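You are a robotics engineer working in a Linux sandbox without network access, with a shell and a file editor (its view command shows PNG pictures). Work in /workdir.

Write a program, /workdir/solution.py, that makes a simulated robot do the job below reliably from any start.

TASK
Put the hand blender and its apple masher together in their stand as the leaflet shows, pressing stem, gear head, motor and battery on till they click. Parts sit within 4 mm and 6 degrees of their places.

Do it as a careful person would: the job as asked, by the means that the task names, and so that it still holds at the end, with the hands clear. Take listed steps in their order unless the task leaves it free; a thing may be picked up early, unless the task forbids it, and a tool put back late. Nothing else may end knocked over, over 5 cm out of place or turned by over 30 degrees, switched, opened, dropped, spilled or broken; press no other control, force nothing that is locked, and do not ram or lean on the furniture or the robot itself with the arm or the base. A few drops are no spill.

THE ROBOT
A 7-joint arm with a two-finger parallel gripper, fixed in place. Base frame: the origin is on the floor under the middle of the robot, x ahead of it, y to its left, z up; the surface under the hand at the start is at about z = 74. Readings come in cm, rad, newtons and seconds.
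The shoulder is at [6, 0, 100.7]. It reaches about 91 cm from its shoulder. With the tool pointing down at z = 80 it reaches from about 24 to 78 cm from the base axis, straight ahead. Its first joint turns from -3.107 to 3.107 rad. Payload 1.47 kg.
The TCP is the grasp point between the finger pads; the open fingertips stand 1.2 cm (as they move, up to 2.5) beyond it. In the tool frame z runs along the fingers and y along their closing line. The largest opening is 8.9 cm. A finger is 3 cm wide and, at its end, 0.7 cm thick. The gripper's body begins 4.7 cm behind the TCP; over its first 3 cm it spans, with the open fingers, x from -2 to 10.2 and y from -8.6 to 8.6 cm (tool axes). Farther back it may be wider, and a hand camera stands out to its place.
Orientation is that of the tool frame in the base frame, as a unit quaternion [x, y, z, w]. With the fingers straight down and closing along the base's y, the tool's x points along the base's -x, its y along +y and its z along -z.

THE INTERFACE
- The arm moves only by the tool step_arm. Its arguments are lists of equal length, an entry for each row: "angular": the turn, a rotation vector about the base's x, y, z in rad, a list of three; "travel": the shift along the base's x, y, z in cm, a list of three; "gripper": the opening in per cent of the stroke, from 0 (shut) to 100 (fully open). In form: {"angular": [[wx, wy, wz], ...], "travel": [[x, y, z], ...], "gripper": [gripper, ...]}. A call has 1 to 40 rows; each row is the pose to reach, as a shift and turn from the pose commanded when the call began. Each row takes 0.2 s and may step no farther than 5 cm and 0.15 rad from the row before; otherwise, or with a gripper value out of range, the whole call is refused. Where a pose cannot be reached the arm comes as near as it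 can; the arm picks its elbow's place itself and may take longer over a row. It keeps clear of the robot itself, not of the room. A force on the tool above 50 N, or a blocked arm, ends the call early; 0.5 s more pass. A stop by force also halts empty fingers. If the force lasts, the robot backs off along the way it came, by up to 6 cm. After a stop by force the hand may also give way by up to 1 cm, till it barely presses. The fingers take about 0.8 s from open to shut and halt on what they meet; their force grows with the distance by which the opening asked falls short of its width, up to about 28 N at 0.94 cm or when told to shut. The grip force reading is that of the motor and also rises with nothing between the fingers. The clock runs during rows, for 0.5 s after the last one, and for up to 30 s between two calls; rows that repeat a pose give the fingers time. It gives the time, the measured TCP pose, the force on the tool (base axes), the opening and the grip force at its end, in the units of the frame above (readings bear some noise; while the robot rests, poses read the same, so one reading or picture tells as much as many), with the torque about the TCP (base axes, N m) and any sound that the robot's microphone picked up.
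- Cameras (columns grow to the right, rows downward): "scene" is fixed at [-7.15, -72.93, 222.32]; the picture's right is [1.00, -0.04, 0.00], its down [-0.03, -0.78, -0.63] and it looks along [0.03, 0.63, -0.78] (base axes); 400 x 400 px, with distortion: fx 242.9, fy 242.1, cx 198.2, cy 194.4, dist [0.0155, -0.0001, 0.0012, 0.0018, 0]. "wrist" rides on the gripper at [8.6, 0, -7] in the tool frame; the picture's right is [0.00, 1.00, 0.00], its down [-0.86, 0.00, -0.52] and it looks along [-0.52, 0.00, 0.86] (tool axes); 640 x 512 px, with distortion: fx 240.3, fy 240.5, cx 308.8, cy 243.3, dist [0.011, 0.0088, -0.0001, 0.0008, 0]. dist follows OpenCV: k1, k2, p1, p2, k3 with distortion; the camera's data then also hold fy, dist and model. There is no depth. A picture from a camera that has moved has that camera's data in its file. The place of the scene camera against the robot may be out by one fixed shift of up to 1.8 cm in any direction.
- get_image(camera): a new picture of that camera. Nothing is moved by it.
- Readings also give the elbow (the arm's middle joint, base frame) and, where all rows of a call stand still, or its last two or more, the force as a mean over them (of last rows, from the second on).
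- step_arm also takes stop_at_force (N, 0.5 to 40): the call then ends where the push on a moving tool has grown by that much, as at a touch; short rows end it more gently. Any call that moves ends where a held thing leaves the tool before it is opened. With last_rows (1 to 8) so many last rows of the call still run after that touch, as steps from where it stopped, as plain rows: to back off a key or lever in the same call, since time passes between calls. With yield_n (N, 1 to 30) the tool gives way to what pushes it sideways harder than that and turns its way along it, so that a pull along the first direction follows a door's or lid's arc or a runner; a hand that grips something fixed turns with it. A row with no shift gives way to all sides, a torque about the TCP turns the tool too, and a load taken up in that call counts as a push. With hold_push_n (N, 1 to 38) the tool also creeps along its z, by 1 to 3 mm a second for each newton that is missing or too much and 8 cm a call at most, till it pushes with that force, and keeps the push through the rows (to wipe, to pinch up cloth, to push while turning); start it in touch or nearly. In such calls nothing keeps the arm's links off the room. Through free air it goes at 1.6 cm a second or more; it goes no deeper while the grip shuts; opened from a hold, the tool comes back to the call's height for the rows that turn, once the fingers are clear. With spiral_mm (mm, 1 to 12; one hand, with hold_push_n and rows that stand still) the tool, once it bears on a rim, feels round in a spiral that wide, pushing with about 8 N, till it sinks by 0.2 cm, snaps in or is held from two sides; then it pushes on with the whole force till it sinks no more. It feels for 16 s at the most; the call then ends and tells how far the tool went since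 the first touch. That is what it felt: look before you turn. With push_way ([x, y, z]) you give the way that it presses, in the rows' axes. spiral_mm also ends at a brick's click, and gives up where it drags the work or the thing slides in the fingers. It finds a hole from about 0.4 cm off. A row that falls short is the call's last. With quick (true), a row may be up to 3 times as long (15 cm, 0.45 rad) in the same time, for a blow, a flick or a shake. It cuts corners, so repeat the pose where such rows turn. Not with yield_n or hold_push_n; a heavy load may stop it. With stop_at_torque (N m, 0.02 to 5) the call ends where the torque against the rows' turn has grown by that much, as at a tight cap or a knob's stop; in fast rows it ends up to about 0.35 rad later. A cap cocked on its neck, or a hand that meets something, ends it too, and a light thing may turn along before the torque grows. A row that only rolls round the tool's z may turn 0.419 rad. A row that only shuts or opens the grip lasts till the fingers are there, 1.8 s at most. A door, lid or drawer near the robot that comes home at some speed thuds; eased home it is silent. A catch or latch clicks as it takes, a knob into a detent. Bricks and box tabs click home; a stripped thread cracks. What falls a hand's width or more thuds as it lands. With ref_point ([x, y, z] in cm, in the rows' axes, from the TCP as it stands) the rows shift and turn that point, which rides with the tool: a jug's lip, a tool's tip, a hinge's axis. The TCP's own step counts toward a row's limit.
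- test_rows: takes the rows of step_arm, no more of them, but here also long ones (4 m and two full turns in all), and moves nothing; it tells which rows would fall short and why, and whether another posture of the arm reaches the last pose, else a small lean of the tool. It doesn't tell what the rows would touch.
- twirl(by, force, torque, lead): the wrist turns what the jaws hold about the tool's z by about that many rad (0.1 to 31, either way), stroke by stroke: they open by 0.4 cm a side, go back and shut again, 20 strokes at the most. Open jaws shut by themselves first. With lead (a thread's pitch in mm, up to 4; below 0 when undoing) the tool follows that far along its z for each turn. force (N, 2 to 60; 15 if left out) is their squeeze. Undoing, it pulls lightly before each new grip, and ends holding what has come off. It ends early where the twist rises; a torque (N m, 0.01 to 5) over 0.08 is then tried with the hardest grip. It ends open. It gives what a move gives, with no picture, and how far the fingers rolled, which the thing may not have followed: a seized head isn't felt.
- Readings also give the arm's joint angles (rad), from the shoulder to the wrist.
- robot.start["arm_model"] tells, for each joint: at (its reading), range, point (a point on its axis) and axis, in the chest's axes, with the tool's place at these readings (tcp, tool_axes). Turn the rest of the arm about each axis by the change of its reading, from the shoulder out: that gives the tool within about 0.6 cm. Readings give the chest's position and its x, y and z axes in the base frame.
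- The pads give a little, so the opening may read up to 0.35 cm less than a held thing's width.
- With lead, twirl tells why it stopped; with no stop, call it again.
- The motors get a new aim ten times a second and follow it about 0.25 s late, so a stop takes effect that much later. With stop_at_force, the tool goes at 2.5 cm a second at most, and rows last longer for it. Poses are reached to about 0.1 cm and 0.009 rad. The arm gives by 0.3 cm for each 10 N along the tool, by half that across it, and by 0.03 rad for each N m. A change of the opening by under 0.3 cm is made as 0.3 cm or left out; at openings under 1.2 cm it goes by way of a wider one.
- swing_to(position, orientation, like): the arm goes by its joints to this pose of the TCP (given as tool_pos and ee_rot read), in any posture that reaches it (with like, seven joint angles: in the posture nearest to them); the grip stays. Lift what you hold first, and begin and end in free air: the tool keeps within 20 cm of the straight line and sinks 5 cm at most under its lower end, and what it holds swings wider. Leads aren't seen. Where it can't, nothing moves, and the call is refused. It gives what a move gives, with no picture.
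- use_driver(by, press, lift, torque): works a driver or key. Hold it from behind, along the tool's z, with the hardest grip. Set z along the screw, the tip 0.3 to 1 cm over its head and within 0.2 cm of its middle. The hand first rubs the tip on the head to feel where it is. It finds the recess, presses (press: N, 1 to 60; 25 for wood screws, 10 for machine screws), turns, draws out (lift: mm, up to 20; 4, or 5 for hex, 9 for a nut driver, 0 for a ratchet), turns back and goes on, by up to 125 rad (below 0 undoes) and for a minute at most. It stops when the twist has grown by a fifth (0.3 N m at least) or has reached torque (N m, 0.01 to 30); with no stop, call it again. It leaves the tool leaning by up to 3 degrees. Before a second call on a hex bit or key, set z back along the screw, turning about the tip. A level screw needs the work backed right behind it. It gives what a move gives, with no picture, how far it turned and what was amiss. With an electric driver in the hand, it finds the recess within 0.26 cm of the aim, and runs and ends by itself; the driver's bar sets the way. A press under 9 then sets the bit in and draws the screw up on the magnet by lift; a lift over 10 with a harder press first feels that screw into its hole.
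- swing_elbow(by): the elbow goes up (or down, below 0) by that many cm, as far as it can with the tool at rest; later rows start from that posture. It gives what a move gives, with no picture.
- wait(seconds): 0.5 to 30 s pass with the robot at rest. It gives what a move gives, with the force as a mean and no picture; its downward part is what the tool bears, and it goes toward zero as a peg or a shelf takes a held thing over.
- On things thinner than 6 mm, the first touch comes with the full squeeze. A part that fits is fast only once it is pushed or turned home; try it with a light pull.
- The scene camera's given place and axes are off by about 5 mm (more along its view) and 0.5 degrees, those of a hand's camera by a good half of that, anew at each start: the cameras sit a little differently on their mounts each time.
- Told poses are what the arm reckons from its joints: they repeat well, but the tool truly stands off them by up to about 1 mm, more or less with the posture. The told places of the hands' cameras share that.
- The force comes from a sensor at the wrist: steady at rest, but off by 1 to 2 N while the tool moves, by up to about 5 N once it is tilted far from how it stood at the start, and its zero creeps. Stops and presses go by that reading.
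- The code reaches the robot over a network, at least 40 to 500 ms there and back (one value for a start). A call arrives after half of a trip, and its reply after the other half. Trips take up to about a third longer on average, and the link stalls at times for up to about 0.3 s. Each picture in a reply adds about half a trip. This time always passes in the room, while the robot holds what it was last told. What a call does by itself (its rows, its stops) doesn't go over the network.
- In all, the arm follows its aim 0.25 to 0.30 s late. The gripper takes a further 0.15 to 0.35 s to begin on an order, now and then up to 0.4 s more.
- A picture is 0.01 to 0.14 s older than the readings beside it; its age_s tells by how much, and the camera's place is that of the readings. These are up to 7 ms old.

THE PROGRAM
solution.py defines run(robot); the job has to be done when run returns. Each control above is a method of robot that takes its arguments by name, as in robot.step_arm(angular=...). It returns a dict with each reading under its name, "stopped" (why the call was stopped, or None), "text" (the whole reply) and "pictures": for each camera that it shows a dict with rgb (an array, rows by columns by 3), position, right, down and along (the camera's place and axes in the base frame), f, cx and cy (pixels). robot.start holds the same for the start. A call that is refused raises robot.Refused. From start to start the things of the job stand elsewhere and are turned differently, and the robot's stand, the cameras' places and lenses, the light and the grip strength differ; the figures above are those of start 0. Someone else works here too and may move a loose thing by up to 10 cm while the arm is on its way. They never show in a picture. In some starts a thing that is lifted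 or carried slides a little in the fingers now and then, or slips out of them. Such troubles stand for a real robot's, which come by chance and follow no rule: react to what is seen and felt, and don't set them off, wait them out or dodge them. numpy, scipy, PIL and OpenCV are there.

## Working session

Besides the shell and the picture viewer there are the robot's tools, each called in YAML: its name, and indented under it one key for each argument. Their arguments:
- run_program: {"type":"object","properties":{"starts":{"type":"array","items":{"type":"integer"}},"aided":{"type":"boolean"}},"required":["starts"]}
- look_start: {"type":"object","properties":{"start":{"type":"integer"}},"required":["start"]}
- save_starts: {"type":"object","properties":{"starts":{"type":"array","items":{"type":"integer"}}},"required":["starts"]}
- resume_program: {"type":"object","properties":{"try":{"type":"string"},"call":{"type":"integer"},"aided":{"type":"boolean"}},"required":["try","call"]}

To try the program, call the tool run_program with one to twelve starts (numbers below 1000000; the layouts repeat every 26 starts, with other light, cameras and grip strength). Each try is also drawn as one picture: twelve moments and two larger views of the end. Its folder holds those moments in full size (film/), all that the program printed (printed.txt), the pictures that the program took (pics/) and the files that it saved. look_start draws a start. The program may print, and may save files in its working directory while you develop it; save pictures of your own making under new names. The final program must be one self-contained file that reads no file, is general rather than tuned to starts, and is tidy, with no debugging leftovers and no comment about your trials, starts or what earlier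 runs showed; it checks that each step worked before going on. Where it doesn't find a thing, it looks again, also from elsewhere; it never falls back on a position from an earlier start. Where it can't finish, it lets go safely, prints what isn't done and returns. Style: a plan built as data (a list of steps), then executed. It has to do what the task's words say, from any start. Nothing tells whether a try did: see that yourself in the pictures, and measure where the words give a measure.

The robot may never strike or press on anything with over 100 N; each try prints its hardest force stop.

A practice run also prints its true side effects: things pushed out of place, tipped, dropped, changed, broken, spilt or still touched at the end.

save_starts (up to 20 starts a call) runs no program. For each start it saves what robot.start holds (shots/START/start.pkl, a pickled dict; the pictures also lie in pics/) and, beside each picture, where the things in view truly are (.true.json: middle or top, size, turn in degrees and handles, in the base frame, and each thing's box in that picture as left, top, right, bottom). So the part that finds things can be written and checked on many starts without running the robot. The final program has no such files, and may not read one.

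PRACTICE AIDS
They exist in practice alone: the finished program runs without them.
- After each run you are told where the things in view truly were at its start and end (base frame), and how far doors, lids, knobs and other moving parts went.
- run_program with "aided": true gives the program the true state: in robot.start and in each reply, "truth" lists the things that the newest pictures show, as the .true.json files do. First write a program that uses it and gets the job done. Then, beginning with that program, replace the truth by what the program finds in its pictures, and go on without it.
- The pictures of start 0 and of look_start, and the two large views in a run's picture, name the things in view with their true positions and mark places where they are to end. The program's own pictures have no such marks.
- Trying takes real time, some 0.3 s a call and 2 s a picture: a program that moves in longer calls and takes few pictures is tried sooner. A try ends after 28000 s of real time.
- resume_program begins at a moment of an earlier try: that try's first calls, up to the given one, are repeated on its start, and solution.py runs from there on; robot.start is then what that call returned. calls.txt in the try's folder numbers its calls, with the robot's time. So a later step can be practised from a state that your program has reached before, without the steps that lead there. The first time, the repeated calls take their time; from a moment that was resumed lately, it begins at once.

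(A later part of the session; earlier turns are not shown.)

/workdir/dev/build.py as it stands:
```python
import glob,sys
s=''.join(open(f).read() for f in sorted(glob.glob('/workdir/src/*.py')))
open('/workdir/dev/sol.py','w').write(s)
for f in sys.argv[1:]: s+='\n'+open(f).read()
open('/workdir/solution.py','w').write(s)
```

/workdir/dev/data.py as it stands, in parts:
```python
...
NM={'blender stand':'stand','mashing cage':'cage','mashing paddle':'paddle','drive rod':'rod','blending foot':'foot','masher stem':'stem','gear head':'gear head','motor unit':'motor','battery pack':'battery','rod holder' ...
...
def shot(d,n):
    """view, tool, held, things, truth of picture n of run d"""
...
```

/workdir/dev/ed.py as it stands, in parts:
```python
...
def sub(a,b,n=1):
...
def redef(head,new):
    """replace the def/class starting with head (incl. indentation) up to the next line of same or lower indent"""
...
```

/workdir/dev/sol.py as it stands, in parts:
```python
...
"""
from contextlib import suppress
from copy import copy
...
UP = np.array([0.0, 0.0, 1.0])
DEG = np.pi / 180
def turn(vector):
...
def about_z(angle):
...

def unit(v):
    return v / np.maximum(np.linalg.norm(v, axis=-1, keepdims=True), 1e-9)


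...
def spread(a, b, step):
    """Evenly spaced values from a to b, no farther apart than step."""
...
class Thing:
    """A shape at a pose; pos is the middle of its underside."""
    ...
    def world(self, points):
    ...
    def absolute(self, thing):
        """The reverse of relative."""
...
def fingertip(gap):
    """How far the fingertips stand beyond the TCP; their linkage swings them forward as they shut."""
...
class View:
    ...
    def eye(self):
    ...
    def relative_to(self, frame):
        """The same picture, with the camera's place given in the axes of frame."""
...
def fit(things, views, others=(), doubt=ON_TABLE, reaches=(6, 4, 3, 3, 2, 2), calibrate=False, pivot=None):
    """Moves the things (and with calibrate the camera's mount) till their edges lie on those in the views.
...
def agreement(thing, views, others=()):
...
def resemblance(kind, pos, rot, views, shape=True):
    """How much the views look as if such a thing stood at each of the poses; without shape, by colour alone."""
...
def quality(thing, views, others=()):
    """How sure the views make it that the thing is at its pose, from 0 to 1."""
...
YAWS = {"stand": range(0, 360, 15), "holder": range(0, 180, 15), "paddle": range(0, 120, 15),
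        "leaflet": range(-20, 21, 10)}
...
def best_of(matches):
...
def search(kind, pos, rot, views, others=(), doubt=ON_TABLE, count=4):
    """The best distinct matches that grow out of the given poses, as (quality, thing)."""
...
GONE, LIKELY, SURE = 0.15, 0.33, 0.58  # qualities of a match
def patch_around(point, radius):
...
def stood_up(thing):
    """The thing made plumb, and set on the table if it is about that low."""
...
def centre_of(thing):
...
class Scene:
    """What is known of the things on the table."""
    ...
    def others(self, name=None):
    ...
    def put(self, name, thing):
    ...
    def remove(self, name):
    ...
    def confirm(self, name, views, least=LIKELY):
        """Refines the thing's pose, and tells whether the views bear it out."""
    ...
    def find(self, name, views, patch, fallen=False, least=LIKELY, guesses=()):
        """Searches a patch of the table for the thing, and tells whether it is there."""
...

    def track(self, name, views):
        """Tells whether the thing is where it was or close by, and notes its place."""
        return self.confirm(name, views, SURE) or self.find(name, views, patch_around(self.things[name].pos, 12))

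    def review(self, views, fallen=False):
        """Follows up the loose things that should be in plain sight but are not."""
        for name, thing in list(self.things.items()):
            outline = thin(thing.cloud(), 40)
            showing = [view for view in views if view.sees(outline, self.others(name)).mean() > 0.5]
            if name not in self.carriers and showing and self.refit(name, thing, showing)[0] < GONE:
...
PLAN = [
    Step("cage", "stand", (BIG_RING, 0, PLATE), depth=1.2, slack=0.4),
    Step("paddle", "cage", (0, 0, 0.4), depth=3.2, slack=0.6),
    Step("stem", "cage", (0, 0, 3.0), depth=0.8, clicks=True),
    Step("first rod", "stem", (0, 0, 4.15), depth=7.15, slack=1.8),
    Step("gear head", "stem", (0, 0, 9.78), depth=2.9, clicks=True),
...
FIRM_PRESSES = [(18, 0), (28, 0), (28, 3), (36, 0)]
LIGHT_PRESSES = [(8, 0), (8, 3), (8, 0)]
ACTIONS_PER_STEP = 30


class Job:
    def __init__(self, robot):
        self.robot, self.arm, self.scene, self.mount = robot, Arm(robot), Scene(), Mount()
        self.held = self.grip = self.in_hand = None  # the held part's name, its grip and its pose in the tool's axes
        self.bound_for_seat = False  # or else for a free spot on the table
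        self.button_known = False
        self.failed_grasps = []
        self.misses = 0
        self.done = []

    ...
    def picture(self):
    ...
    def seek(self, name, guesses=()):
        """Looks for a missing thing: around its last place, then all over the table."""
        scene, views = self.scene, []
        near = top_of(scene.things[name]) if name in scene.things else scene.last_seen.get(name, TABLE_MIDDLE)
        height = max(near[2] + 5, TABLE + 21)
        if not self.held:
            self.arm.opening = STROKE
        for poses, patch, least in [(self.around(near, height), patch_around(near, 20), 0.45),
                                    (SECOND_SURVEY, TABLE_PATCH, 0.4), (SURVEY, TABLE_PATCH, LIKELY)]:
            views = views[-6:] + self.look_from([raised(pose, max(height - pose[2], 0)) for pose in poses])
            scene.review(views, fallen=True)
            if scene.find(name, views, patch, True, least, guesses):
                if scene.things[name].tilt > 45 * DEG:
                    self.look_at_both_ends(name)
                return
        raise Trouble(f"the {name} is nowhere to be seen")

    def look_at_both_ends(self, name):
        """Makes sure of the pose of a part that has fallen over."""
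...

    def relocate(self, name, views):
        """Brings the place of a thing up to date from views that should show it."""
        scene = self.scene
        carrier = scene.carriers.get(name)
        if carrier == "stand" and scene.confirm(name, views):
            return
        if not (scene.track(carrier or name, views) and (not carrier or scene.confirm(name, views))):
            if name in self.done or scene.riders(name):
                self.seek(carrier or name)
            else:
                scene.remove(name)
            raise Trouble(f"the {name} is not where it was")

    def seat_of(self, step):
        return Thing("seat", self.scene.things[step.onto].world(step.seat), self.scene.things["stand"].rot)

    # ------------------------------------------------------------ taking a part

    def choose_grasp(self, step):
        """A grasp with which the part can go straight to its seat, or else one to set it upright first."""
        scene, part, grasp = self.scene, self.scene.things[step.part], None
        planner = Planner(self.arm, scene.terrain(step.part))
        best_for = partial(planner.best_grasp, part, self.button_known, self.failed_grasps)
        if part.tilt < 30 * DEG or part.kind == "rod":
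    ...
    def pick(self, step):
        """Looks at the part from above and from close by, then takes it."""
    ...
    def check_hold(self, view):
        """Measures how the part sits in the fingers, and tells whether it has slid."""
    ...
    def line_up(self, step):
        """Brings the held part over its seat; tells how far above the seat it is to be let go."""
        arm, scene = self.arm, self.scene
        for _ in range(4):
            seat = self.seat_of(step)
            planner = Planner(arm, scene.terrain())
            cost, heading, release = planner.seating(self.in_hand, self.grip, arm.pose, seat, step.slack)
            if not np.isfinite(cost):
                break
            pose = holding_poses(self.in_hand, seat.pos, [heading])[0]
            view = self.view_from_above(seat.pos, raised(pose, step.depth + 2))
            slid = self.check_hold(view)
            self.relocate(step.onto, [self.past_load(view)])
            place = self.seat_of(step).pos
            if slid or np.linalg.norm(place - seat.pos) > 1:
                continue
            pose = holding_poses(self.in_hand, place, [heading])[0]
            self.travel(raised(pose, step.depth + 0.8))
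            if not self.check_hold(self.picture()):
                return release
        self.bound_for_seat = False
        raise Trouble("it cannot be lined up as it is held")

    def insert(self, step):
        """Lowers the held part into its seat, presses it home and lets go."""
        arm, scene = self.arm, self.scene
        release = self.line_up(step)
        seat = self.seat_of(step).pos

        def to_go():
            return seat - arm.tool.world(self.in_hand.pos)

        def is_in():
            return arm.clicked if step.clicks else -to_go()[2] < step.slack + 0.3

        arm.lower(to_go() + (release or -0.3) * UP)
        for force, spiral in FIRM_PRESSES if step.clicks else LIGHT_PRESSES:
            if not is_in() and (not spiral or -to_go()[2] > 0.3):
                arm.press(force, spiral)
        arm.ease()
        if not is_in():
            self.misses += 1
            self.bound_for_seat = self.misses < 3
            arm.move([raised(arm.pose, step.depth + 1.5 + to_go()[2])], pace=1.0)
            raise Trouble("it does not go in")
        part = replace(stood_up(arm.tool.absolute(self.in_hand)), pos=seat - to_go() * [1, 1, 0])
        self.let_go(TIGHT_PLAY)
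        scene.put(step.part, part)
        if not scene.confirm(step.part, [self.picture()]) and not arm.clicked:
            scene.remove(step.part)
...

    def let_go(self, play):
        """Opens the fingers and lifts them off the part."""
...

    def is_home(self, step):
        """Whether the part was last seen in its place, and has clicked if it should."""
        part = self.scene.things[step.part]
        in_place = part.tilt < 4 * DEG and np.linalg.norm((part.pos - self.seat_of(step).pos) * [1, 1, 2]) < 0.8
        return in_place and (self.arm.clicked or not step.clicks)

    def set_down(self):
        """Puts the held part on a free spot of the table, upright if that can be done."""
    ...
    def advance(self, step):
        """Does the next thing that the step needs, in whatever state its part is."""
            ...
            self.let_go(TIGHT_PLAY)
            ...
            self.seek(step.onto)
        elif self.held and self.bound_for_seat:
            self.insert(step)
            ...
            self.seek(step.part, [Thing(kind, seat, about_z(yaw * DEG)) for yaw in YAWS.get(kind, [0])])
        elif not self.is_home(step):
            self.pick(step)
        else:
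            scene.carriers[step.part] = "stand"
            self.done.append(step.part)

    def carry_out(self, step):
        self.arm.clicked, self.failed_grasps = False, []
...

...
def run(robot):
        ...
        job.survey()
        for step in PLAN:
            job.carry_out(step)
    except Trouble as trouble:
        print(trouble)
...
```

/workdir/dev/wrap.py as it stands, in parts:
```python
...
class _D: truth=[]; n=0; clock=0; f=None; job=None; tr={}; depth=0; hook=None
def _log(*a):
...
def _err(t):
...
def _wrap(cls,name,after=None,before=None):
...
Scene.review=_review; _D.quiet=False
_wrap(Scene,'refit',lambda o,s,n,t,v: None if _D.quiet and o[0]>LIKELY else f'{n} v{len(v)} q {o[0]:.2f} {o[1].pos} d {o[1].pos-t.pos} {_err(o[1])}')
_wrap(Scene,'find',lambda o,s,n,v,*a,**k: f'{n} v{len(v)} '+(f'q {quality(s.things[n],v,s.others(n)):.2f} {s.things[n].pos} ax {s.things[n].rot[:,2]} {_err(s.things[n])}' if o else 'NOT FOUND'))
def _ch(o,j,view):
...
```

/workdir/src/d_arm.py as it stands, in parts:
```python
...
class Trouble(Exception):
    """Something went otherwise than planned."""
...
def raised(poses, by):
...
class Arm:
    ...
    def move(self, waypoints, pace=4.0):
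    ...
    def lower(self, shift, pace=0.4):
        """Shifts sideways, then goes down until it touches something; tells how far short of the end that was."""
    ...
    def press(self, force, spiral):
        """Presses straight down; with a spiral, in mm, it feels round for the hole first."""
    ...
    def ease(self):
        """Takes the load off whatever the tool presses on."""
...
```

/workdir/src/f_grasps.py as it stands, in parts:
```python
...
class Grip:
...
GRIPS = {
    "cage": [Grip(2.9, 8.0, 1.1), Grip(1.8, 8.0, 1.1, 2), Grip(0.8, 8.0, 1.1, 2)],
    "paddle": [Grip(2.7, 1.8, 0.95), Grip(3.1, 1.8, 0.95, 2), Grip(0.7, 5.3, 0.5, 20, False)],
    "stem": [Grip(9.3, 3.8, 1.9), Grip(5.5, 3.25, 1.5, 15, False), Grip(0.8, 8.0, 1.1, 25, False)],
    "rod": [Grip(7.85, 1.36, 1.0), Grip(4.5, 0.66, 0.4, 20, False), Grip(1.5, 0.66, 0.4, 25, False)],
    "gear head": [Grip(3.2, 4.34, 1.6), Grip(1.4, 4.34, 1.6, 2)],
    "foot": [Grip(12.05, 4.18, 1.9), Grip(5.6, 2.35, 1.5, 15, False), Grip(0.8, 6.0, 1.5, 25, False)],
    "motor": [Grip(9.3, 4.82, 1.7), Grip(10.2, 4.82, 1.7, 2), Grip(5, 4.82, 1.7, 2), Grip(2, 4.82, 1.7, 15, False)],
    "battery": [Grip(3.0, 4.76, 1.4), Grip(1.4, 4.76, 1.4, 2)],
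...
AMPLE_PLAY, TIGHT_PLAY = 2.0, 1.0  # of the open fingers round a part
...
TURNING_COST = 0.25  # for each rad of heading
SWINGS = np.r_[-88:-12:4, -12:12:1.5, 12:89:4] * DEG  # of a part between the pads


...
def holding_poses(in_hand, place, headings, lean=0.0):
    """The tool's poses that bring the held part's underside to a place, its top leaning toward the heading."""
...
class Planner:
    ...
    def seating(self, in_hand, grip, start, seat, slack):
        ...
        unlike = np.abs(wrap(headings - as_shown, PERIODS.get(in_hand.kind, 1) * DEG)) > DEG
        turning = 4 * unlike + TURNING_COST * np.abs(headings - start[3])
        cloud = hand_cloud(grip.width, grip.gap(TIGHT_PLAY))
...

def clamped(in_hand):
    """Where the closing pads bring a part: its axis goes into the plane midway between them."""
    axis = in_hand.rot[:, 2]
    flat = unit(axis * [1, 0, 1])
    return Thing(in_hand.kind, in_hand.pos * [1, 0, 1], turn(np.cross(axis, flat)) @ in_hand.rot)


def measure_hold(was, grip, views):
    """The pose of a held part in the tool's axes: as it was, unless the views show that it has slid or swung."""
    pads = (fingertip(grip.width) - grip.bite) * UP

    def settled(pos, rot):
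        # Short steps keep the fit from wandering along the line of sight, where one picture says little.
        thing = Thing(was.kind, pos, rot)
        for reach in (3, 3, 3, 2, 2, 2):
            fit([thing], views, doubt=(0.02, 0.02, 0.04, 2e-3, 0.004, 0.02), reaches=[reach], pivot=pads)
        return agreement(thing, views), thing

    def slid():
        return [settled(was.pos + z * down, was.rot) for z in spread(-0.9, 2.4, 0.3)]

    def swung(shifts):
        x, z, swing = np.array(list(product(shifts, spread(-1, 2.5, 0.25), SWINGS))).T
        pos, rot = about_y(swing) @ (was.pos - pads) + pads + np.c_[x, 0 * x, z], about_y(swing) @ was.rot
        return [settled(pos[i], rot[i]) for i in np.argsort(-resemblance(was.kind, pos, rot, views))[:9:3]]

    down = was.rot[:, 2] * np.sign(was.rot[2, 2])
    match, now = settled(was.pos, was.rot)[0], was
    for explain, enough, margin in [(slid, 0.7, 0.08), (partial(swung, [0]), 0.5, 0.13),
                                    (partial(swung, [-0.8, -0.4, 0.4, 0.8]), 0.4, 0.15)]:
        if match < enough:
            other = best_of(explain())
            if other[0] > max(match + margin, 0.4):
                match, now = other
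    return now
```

View /tmp/a.png

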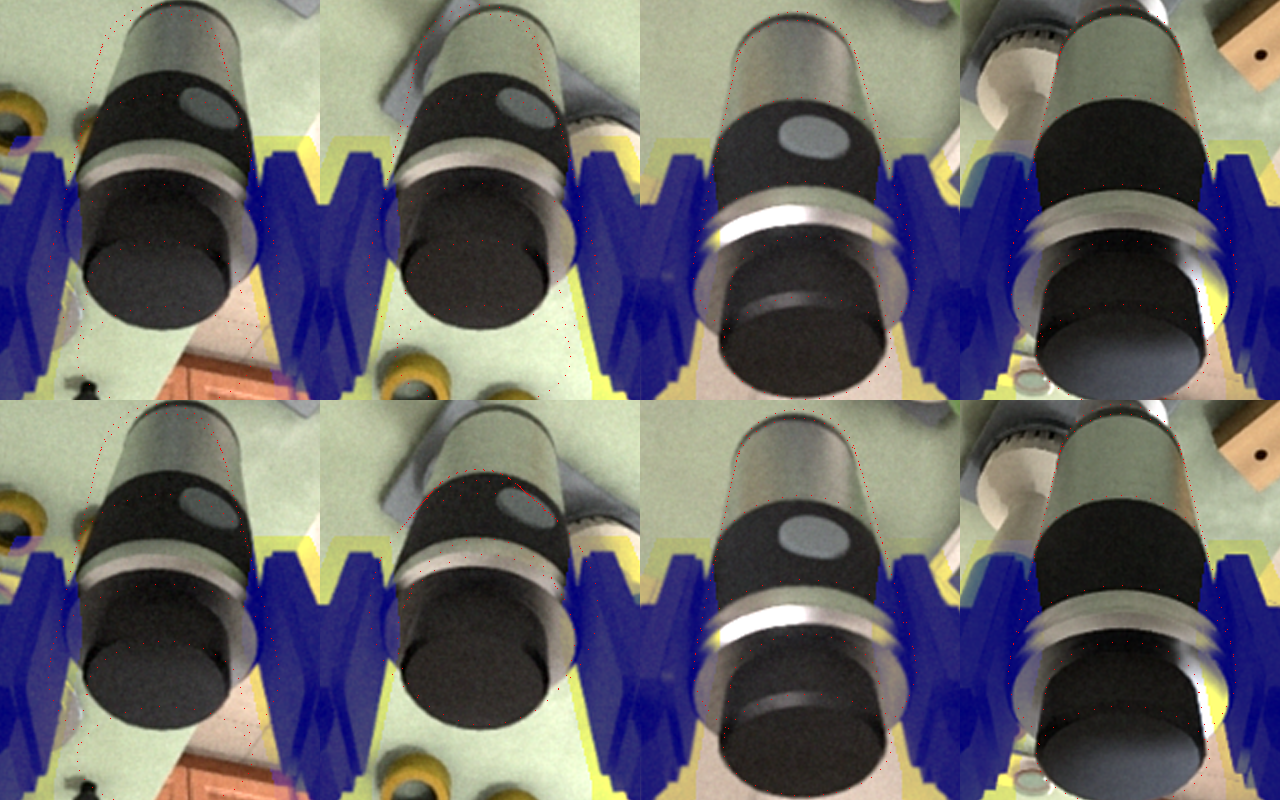

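```bash
cd /workdir && cat > dev/ins.py <<'E'
import glob,re,sys,collections,numpy as np
D={'CAGE':1.2,'PADDLE':3.2,'STEM':.8,'FIRST ROD':7.15,'SECOND ROD':7.15,'GEAR HEAD':2.9,'FOOT':2.4,'MOTOR':2.9,'BATTERY':1.5}
R=collections.defaultdict(list); Q=collections.defaultdict(list)
for f in sorted(sum([glob.glob(f'runs/{p}*/log.txt') for p in sys.argv[1:]],[])):
    part=None; z0=None; q=None
    for l in open(f):
        m=re.search(r'(insert|pick|seek|set_down) (.*)',l)
        if m: part=m.group(2) if m.group(1)=='insert' else None; z0=None; q={}
        if not part: continue
        m=re.search(r'^ *(\d+).*refit (.*) v1 q ([\d.]+)',l)
        if m and z0 is None: k=(m.group(1),m.group(2)); q[k]=max(q.get(k,0),float(m.group(3)))
        m=re.search(r'line_up \[(.*?)\]',l)
        if m:
            z0=float(m.group(1).split()[2])-D[part]-.8; R[part].append(''); Q[part].append(list(q.values())[-1])
        m=re.search(r"step_ (\{.*?\}) \[(.*?)\]",l)
        if m and z0 and m.group(1)!='{}':
            R[part][-1]+=('s' if 'spiral' in l else '>' if 'hold' in l else '')+f"{float(m.group(2).split(',')[2])-z0:.1f}".replace('0.','.')+('!' if 'snap' in l else '')
for k,v in R.items(): print(k,' '.join(f'{a}x{n}' if n>1 else a for a,n in collections.Counter(v).items()),'\n   seat q',np.sort(Q[k])[:6],np.median(Q[k]))
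E
python3 dev/ins.py 015 016 017 018
```

```text
CAGE .9s-.0 .1x7 .0x4 1.0>.1 -.0 .2x2 1.2>1.1s.1 1.1>.1 .8>.3 
   seat q [0.51 0.61 0.64 0.66 0.67 0.68] 0.7
PADDLE .0x8 1.2s-.0 1.4s-.0 2.7 -.1x2 .1x2 .5 1.3>.0 -.0 1.3>-.0 -.2 
   seat q [0.47 0.54 0.54 0.56 0.56 0.59] 0.6
STEM .2>.0>-.2! .2>.0>-.4! .2>.1>-.8!x2 .1>.0>-1.0!x2 .0>-.1>-1.2! .2>-.1>-1.3! .2>.0>-.7! .1>-.1>-1.2! .2>.1>-1.0! .2>.1>-.7! .1>.0>-.8! .2>.1>-.4! .2>.1>.0! .2>.2>.1! .1>.1>-.9! -.1>-.2>-1.2! .1>.0>-.1! 
   seat q [0.43 0.45 0.49 0.49 0.5  0.51] 0.62
FIRST ROD .6x3 .5x8 .8 1.2 1.0 1.1 .7 .4 
   seat q [0.5  0.84 0.84 0.86 0.86 0.87] 0.88
GEAR HEAD 1.1>-.0!x3 1.0>-.1!x4 .9>-.1! 1.2>.1! 1.2>.0! 1.1>.0! 1.0>-.0!x2 1.0>.0!x2 1.1>-.1! .9>-.2! 
   seat q [0.7  0.86 0.88 0.88 0.88 0.89] 0.9
FOOT -.0x3 -.2 .0x5 2.3>2.3s.0 2.3>2.3s2.2>2.2 -.1 2.3>.0 .1 2.3>2.2s.0 .2 2.1>2.0s-.2 
   seat q [0.35 0.47 0.52 0.53 0.58 0.59] 0.6
SECOND ROD .5x7 .7 1.0 .6x6 
   seat q [0.6  0.63 0.68 0.71 0.72 0.74] 0.79
MOTOR .1>.0>-.1!x2 .1>.1>-.0!x3 1.5>-.1>-.2! .2>.2>.1! .0>-.1>-.1! .1>.1>-.1! .3>.2>.2! 3.2>1.1>-4.8>-1.6 -.3>-5.7>-7.0>-8.9 -.2>-5.8>-6.7>-7.6 -.5>-5.3>-6.4>-7.1 .0>-.0>-.1! .4>.3>.2! .2>.2>.0! .1>.0>-.0! 
   seat q [0.33 0.34 0.52 0.55 0.55 0.68] 0.725
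BATTERY .8>-.1! .8>.1!x4 .7>.0!x2 .7>-.0!x3 .8>.0! .9>-.0! 1.1>.1! .6>.0! 
   seat q [0.45 0.49 0.49 0.49 0.49 0.52] 0.55
```

```bash
cd /workdir && cat > /tmp/e.py <<'E'
exec(open('/workdir/dev/ed.py').read())
redef('def measure_hold(','''
def measure_hold(was, grip, views):
    """The pose of a held part in the tool's axes: as it was, unless the views show that it has slid or swung."""
    pads = (fingertip(grip.width) - grip.bite) * UP
    down = was.rot[:, 2] * np.sign(was.rot[2, 2])

    def settled(pos, rot):
        # Short steps keep the fit from wandering along the line of sight, where one picture says little.
        thing = Thing(was.kind, pos, rot)
        for reach in (3, 3, 3, 2, 2, 2):
            fit([thing], views, doubt=(0.02, 0.02, 0.04, 0.003, 0.004, 0.02), reaches=[reach], pivot=pads)
        return agreement(thing, views), thing

    def slid():
        return [settled(was.pos + z * down, was.rot) for z in spread(-0.9, 2.4, 0.3)]

    def swung(shifts, cants, swings):
        x, z, cant, swing = np.array(list(product(shifts, spread(-1, 2.5, 0.25), cants, swings))).T
        turns = turn(np.c_[cant, swing, 0 * x] * DEG)
        pos, rot = turns @ (was.pos - pads) + pads + np.c_[x, 0 * x, z], turns @ was.rot
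        return [settled(pos[i], rot[i]) for i in np.argsort(-resemblance(was.kind, pos, rot, views))[:9:3]]

    match, now = settled(was.pos, was.rot)[0], was
    for explain, enough, margin in [(slid, 0.7, 0.08),
                                    (partial(swung, [-0.3, 0, 0.3], SLIGHT_TURNS, SLIGHT_TURNS), 0.6, 0.1),
                                    (partial(swung, [0], [0], SWINGS), 0.5, 0.13),
                                    (partial(swung, [-0.8, -0.4, 0.4, 0.8], [0], SWINGS), 0.4, 0.15)]:
        if match < enough:
            other = best_of(explain())
            if other[0] > max(match + margin, 0.4):
                match, now = other
    return now
''')
sub('''SWINGS = np.r_[-88:-12:4, -12:12:1.5, 12:89:4] * DEG  # of a part between the pads
''','''# The angles, in degrees, by which a part may have turned between the pads.
SLIGHT_TURNS, SWINGS = spread(-7.5, 7.5, 1.5), np.r_[-88:-12:4, -12:12:1.5, 12:89:4]
''')
E
python3 /tmp/e.py; cat > dev/e10.py <<'E'
exec(open('/workdir/dev/data.py').read())
# replays measure_hold on the logged pictures; prints those where it changes the pose or is off
import re
N=0
for d in sorted(sum([glob.glob(f'runs/{p}*') for p in sys.argv[1:]],[])):
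    ns=[int(l.split()[0]) for l in open(d+'/log.txt') if 'check_hold' in l]
    for n in ns:
        v,tool,held,things,truth=shot(d,n); V=[v.relative_to(tool)]
        now=measure_hold(held,GRIPS[held.kind][0],V); N+=1
        c=[t for t in truth if NM.get(t['name'])==held.kind]
        if not c: continue
        def err(x):
            a=tool.absolute(x); t=min(c,key=lambda t:np.linalg.norm(t['centre']-centre_of(a)))
            ce=np.array(t['centre'])-(held.kind=='paddle')*.79*about_z(t['yaw']*DEG)[:,0]
            return (centre_of(a)-ce)@tool.rot, a.tilt/DEG-t['tilt']
        e0,e1=err(held),err(now)
        if now is not held or np.linalg.norm(e1[0])>.35: print(d[5:],n,held.kind,f'{agreement(now,V):.2f}',e0[0].round(2),f'{e0[1]:.0f} ->',e1[0].round(2),f'{e1[1]:.0f} cant {np.arcsin(now.rot[1,2])/DEG:.1f}' if now is not held else 'same')
print(N)
E
(python3 dev/e10.py 018 > /tmp/o1 & python3 dev/e10.py 015 016 > /tmp/o2; wait); cat /tmp/o1 /tmp/o2
```

```text
018_start10 150 motor 0.74 [ 0.33 -0.3  -1.88] -5 -> [ 0.02  0.06 -0.04] -0 cant -5.1
018_start10 152 motor 0.56 [ 0.02 -0.23 -1.38] -22 -> [ 0.23 -0.22 -1.71] -21 cant 0.2
018_start10 154 motor 0.41 [-0.   -0.3  -1.34] -22 -> [-0.   -0.3  -1.34] same
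018_start10 161 motor 0.67 [-1.55 -0.03 -1.15] -44 -> [ 0.17  0.11 -0.37] -1 cant -1.4
018_start10 169 motor 0.49 [ 0.2   0.01 -0.46] -1 -> [ 0.2   0.01 -0.46] same
018_start10 177 motor 0.77 [ 0.71  0.18 -0.78] -7 -> [-0.04  0.06 -0.14] -1 cant 0.2
018_start10 197 motor 0.73 [ 0.35  0.07 -0.46] -3 -> [ 0.2   0.07 -0.17] -2 cant -0.2
018_start10 301 motor 0.46 [0.16 0.09 1.81] -1 -> [0.1  0.11 0.94] 0 cant -0.2
018_start10 309 motor 0.59 [0.14 0.02 0.89] 0 -> [ 0.11  0.04 -0.1 ] 1 cant -0.3
018_start10 317 motor 0.53 [ 0.13  0.09 -0.5 ] -1 -> [ 0.13  0.09 -0.5 ] same
018_start10 325 motor 0.48 [ 0.13  0.05 -0.4 ] -1 -> [ 0.13  0.05 -0.4 ] same
018_start10 333 motor 0.45 [ 0.12  0.06 -0.45] 1 -> [ 0.12  0.06 -0.45] same
018_start10 341 motor 0.53 [ 0.11  0.08 -0.43] 1 -> [ 0.11  0.08 -0.43] same
018_start10 349 motor 0.59 [ 0.16  0.03 -0.47] -1 -> [ 0.16  0.03 -0.47] same
018_start10 351 motor 0.38 [ 0.13  0.08 -0.48] 0 -> [ 0.13  0.08 -0.48] same
018_start10 359 motor 0.72 [0.16 0.1  0.48] -2 -> [ 0.13  0.08 -0.24] -0 cant -0.8
018_start10 379 motor 0.72 [ 0.13  0.08 -0.75] -2 -> [ 0.35  0.06 -0.67] 1 cant -0.1
018_start10 387 motor 0.54 [ 0.21  0.05 -0.75] -2 -> [ 0.21  0.05 -0.75] same
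018_start10 389 motor 0.72 [ 0.19  0.08 -0.72] -2 -> [ 0.41  0.06 -0.65] 2 cant -0.1
018_start10 399 motor 0.60 [ 0.21  0.06 -0.03] -2 -> [ 0.2   0.02 -0.64] -2 cant -0.3
018_start10 401 motor 0.63 [ 0.11  0.07 -0.67] -2 -> [ 0.02  0.06 -0.11] -1 cant -0.6
018_start13 89 gear head 0.68 [-0.04  0.07 -0.18] 0 -> [-0.34  0.13 -0.02] 3 cant 1.1
018_start13 147 motor 0.75 [ 0.02 -0.06 -0.14] 0 -> [ 0.05 -0.1  -0.43] 0 cant -0.2
018_start13 149 motor 0.75 [ 0.02 -0.11 -0.39] -0 -> [ 0.02 -0.11 -0.39] same
018_start13 151 motor 0.75 [ 0.   -0.1  -0.45] 0 -> [ 0.   -0.1  -0.45] same
018_start24 30 cage 0.56 [ 0.05  0.04 -0.1 ] 0 -> [-0.04  0.02 -0.19] 0 cant 0.0
018_start24 32 cage 0.64 [ 0.09 -0.01 -0.05] 0 -> [-0.    0.02 -0.13] 1 cant -0.1
018_start24 111 foot 0.84 [ 0.03 -0.02 -0.76] 0 -> [-0.05 -0.04 -0.02] 0 cant -0.1
018_start25 32 cage 0.55 [-0.08  0.06  0.01] 0 -> [-0.04  0.06  0.26] 1 cant -0.5
181
015_start12 89 gear head 0.74 [-0.08 -0.02 -0.33] 0 -> [-0.1  -0.03 -0.06] 0 cant -0.1
015_start15 156 motor 0.71 [-0.32  0.15 -1.85] -5 -> [-0.02  0.02 -0.09] 0 cant 2.0
015_start15 158 motor 0.72 [-0.19  0.15 -0.05] -2 -> [ 0.03  0.06 -0.12] 0 cant 1.8
015_start15 160 motor 0.74 [-0.13  0.07 -0.02] -2 -> [ 0.04 -0.01 -0.06] 0 cant 1.8
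015_start3 116 foot 0.74 [ 0.11 -0.08  0.27] 0 -> [0.12 0.03 0.06] 0 cant -0.3
016_start16 67 cage 0.69 [-0.36 -0.01 -0.35] -180 -> [-0.14  0.05 -0.11] -179 cant -0.2
016_start16 69 cage 0.86 [-0.09  0.09 -0.04] -179 -> [0.09 0.09 0.12] -178 cant 0.0
016_start17 64 paddle 0.46 [ 0.03  0.06 -0.66] -1 -> [ 0.03  0.06 -0.66] same
016_start18 304 battery 0.48 [ 0.08 -0.    0.18] -1 -> [-0.78 -0.07  0.41] -1 cant 1.2
016_start18 306 battery 0.56 [-0.72 -0.03  0.3 ] 1 -> [ 0.08  0.06 -0.13] -0 cant -1.1
016_start19 210 motor 0.80 [ 0.07 -0.06 -0.11] 0 -> [ 0.06 -0.1  -0.35] 1 cant -0.0
016_start19 212 motor 0.68 [ 0.07 -0.03 -0.44] 0 -> [ 0.07 -0.03 -0.44] same
016_start19 214 motor 0.71 [ 0.02  0.   -0.41] 0 -> [ 0.02  0.   -0.41] same
169
```

```bash
cd /workdir && cat > /tmp/e.py <<'E'
exec(open('/workdir/dev/ed.py').read())
sub('''    match, now = settled(was.pos, was.rot)[0], was
''','''    nudges = 0.12 * np.vstack([np.zeros(3), np.eye(3), -np.eye(3)])
    match, now = max(settled(was.pos + nudge, was.rot)[0] for nudge in nudges), was
''')
sub('(slid, 0.7, 0.08)','(slid, 0.7, 0.06)')
sub('SLIGHT_TURNS), 0.6, 0.1)','SLIGHT_TURNS), 0.56, 0.1)')
E
python3 /tmp/e.py; (python3 dev/e10.py 018 > /tmp/o1 & python3 dev/e10.py 015 016 017 > /tmp/o2; wait); cat /tmp/o1 /tmp/o2 | grep -v "start10 [2-4]"
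```

```text
018_start10 150 motor 0.74 [ 0.33 -0.3  -1.88] -5 -> [ 0.02  0.06 -0.04] -0 cant -5.1
018_start10 152 motor 0.42 [ 0.02 -0.23 -1.38] -22 -> [ 0.02 -0.23 -1.38] same
018_start10 154 motor 0.41 [-0.   -0.3  -1.34] -22 -> [-0.   -0.3  -1.34] same
018_start10 161 motor 0.67 [-1.55 -0.03 -1.15] -44 -> [ 0.17  0.11 -0.37] -1 cant -1.4
018_start10 169 motor 0.49 [ 0.2   0.01 -0.46] -1 -> [ 0.2   0.01 -0.46] same
018_start10 177 motor 0.77 [ 0.71  0.18 -0.78] -7 -> [-0.04  0.06 -0.14] -1 cant 0.2
018_start10 197 motor 0.38 [ 0.35  0.07 -0.46] -3 -> [ 0.35  0.07 -0.46] same
018_start13 149 motor 0.75 [ 0.02 -0.11 -0.39] -0 -> [ 0.02 -0.11 -0.39] same
018_start13 151 motor 0.75 [ 0.   -0.1  -0.45] 0 -> [ 0.   -0.1  -0.45] same
018_start24 111 foot 0.84 [ 0.03 -0.02 -0.76] 0 -> [-0.05 -0.04 -0.02] 0 cant -0.1
181
015_start15 156 motor 0.71 [-0.32  0.15 -1.85] -5 -> [-0.02  0.02 -0.09] 0 cant 2.0
016_start16 67 cage 0.69 [-0.36 -0.01 -0.35] -180 -> [-0.14  0.05 -0.11] -179 cant -0.2
016_start17 64 paddle 0.46 [ 0.03  0.06 -0.66] -1 -> [ 0.03  0.06 -0.66] same
016_start18 306 battery 0.56 [-0.72 -0.03  0.3 ] 1 -> [ 0.08  0.06 -0.13] -0 cant -1.1
016_start19 212 motor 0.68 [ 0.07 -0.03 -0.44] 0 -> [ 0.07 -0.03 -0.44] same
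016_start19 214 motor 0.71 [ 0.02  0.   -0.41] 0 -> [ 0.02  0.   -0.41] same
017_start20 259 gear head 0.61 [-0.27 -0.01  0.1 ] 2 -> [-0.3   0.06  0.12] -5 cant -0.1
017_start20 261 gear head 0.59 [-0.26 -0.1   0.05] 3 -> [-0.03 -0.08 -0.23] 3 cant 0.4
017_start22 80 paddle 0.61 [-0.    0.12 -0.42] 0 -> [-0.    0.12 -0.42] same
017_start22 82 paddle 0.24 [ 0.01  0.05 -0.36] 0 -> [ 0.01  0.05 -0.36] same
017_start22 105 paddle 0.49 [-0.1   0.13 -0.36] -0 -> [-0.1   0.13 -0.36] same
017_start22 107 paddle 0.43 [-0.17  0.13 -0.35] -0 -> [-0.17  0.13 -0.35] same
017_start22 182 paddle 0.41 [-0.15  0.12 -0.3 ] -2 -> [-0.15  0.12 -0.3 ] same
017_start22 209 paddle 0.23 [-0.09  0.12 -0.36] -0 -> [-0.09  0.12 -0.36] same
017_start23 98 stem 0.68 [-0.01 -0.    0.  ] 0 -> [-0.28 -0.05  0.09] 0 cant -0.5
279
```

```bash
cd /workdir && cat > /tmp/e.py <<'E'
exec(open('/workdir/dev/ed.py').read())
sub('''def unit(v):
''','''def tipped(rot, axis):
    """The axes, turned the shortest way till their z lies along axis."""
    return Rotation.align_vectors([axis], [rot[:, 2]])[0].as_matrix() @ rot


def unit(v):
''')
redef('def clamped(','''
def clamped(in_hand):
    """Where the closing pads bring a part: its axis goes into the plane midway between them."""
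    return Thing(in_hand.kind, in_hand.pos * [1, 0, 1], tipped(in_hand.rot, in_hand.rot[:, 2] * [1, 0, 1]))
''')
redef('    def track(','''
    def track(self, name, views):
        """Tells whether the thing is where it was or close by, and notes its place."""
        was = self.things[name]
        found = self.confirm(name, views, SURE) or self.find(name, views, patch_around(was.pos, 12))
        if was.kind not in YAWS:  # a round shape does not show how it is turned about its axis
            self.things[name].rot = tipped(was.rot, self.things[name].rot[:, 2])
        return found
''')
sub('turning = 4 * unlike','turning = 8 * unlike')
sub('''"motor": [Grip(9.3, 4.82, 1.7), Grip(10.2, 4.82, 1.7, 2), Grip(5, 4.82, 1.7, 2), Grip(2, 4.82, 1.7, 15, False)],''',
    '''"motor": [Grip(8.6, 4.82, 1.7), Grip(10.2, 4.82, 1.7, 4), Grip(5, 4.82, 1.7, 2), Grip(2, 4.82, 1.7, 15, False)],''')
sub('''        """Looks for a missing thing: around its last place, then all over the table."""''','''        """Looks for a thing around its last place, then all over the table; gives the views that show it."""''')
sub('''                    self.look_at_both_ends(name)
                return
''','''                    self.look_at_both_ends(name)
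                return views
''')
redef('    def relocate(','''
    def relocate(self, name, views):
        """Brings the place of a thing up to date from views that should show it."""
        scene = self.scene
        carrier = scene.carriers.get(name)
        if carrier == "stand" and scene.confirm(name, views):
            return
        if not (scene.track(carrier or name, views) and (not carrier or scene.confirm(name, views))):
            if "stand" in (name, carrier):
                self.inspect_stand(name)
            else:
                scene.remove(name)
            raise Trouble(f"the {name} is not where it was")

    def inspect_stand(self, name):
        """Looks round the stand; if the named part has left its place there, it is to be put back."""
        views = self.seek("stand")
        if name in self.done and not self.scene.confirm(name, views):
            for step in PLAN:
                if step.part in self.done and name in (step.part, step.onto):
                    self.done.remove(step.part)
                    self.scene.remove(step.part)
''')
sub('''            if not np.isfinite(cost):
                break
            pose = holding_poses(self.in_hand, seat.pos''','''            if not np.isfinite(cost) or (step.clicks and abs(self.in_hand.rot[1, 2]) > 2.5 * DEG):
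                break
            pose = holding_poses(self.in_hand, seat.pos''')
redef('    def insert(','''
    def press_home(self, step):
        """Presses the lowered part on, unless it has caught too high or met nothing; tells whether it is in."""
        arm, seat = self.arm, self.seat_of(step).pos

        def height():
            return arm.tool.world(self.in_hand.pos)[2] - seat[2]

        def is_in():
            return arm.clicked if step.clicks else height() < step.slack + 0.3

        if -0.8 < height() < (SPIGOT if step.clicks else step.depth) + 0.4:
            for force, spiral in FIRM_PRESSES if step.clicks else LIGHT_PRESSES:
                if not is_in() and height() > (0.3 if spiral else -FINGER_SLIDE):
                    arm.press(force, spiral)
        arm.ease()
        return is_in()

    def insert(self, step):
        """Lowers the held part into its seat, presses it home and lets go."""
        arm, scene = self.arm, self.scene
        release = self.line_up(step)
        seat, hover = self.seat_of(step).pos, arm.pose
        arm.lower(seat - arm.tool.world(self.in_hand.pos) + (-1 if step.clicks else release or -0.3) * UP)
        if not self.press_home(step):
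            self.misses += 1
            self.bound_for_seat = self.misses < 3
            arm.move([raised(arm.pose, hover[2] + 1 - arm.pose[2])], pace=1.0)
            self.check_hold(self.picture())
            self.inspect_stand(step.onto)
            raise Trouble("it does not go in")
        part = stood_up(arm.tool.absolute(self.in_hand))
        self.let_go(TIGHT_PLAY)
        scene.put(step.part, replace(part, pos=np.r_[part.pos[:2], seat[2]]))
        if not scene.confirm(step.part, [self.picture()]) and not arm.clicked:
            scene.remove(step.part)
            raise Trouble("it does not look seated")
''')
redef('    def is_home(','''
    def is_home(self, step):
        """Whether the part was last seen in its place, and has clicked if it should."""
        part = self.scene.things[step.part]
        off = max(part.tilt / (4 * DEG), np.linalg.norm((part.pos - self.seat_of(step).pos) / [0.8, 0.8, 0.4]))
        return self.arm.clicked and off < 4 if step.clicks else off < 1
''')
sub('''ACTIONS_PER_STEP = 30
''','''SPIGOT = 1.5  # a part that stops higher than this above its seat is not on its spigot
FINGER_SLIDE = 3.0  # how far the fingers may slide down a part while they press it on
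ACTIONS_PER_STEP = 30
''')
sub('''        elif self.held and self.bound_for_seat:''','''        elif self.held == step.part and self.bound_for_seat:''')
sub('''        elif not self.is_home(step):
            self.pick(step)
        else:
            scene.carriers[step.part] = "stand"
            self.done.append(step.part)
''','''        elif self.is_home(step):
            scene.carriers[step.part] = "stand"
            self.done.append(step.part)
            self.failed_grasps = []
        elif self.arm.clicked:
            raise Hopeless(f"The {step.part} has come out of the stand along with what it is fastened to.")
        else:
            self.pick(step)
''')
redef('    def carry_out(','''
    def carry_out(self, plan):
        """Works on the first step that is not done, till none is left."""
        actions, clicked = Counter(), {}
        while step := next((step for step in plan if step.part not in self.done), None):
            actions[step] += 1
            if actions[step] > ACTIONS_PER_STEP:
                raise Hopeless(f"The {step.part} could not be put in its place.")
            self.arm.clicked = clicked.get(step, False)
            try:
                self.advance(step)
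            except Trouble as trouble:
                print(f"{step.part}: {trouble}")
            clicked[step] = step.clicks and self.arm.clicked
''')
sub('''        for step in PLAN:
            job.carry_out(step)
    except Trouble as trouble:''','''        job.carry_out(PLAN)
    except (Trouble, Hopeless) as trouble:''')
sub('''class Job:
''','''class Hopeless(Exception):
    """The job cannot be finished."""


class Job:
''')
sub('from contextlib import suppress','from collections import Counter\nfrom contextlib import suppress')
# quieter dev log
sub("_wrap(Scene,'find'","""_cf=Scene.confirm
def _confirm(s,n,v,*a):
    was=s.things[n]; _D.mute=True
    try: o=_cf(s,n,v,*a)
    finally: _D.mute=False
    t=s.things[n]; _log('refit',f'{n} v{len(v)} q {quality(t,v,s.others(n)):.2f} {t.pos} d {t.pos-was.pos} {_err(t)}','' if o else 'UNSURE'); return o
Scene.confirm=_confirm; _D.mute=False
_wrap(Scene,'find'""")
sub("None if _D.quiet and o[0]>LIKELY else","None if _D.mute or _D.quiet and o[0]>LIKELY else")
E
python3 /tmp/e.py; python3 dev/build.py dev/wrap.py; python3 dev/lint.py; python3 -c "
exec(open('/workdir/dev/data.py').read())
import warnings; warnings.simplefilter('error')
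import scipy; print(scipy.__version__)
print(tipped(np.eye(3),np.array([0,0,1.])), tipped(about_z(.3),np.array([0.1,0,.8])), tipped(np.eye(3),np.array([0,0,-1.])))"
```

```text
undefined set() unused set() long [] 1686
1.16.1
[[1. 0. 0.]
 [0. 1. 0.]
 [0. 0. 1.]] [[ 0.948 -0.293  0.124]
 [ 0.296  0.955  0.   ]
 [-0.118  0.037  0.992]] [[-1.  0.  0.]
 [ 0.  1.  0.]
 [-0.  0. -1.]]
```

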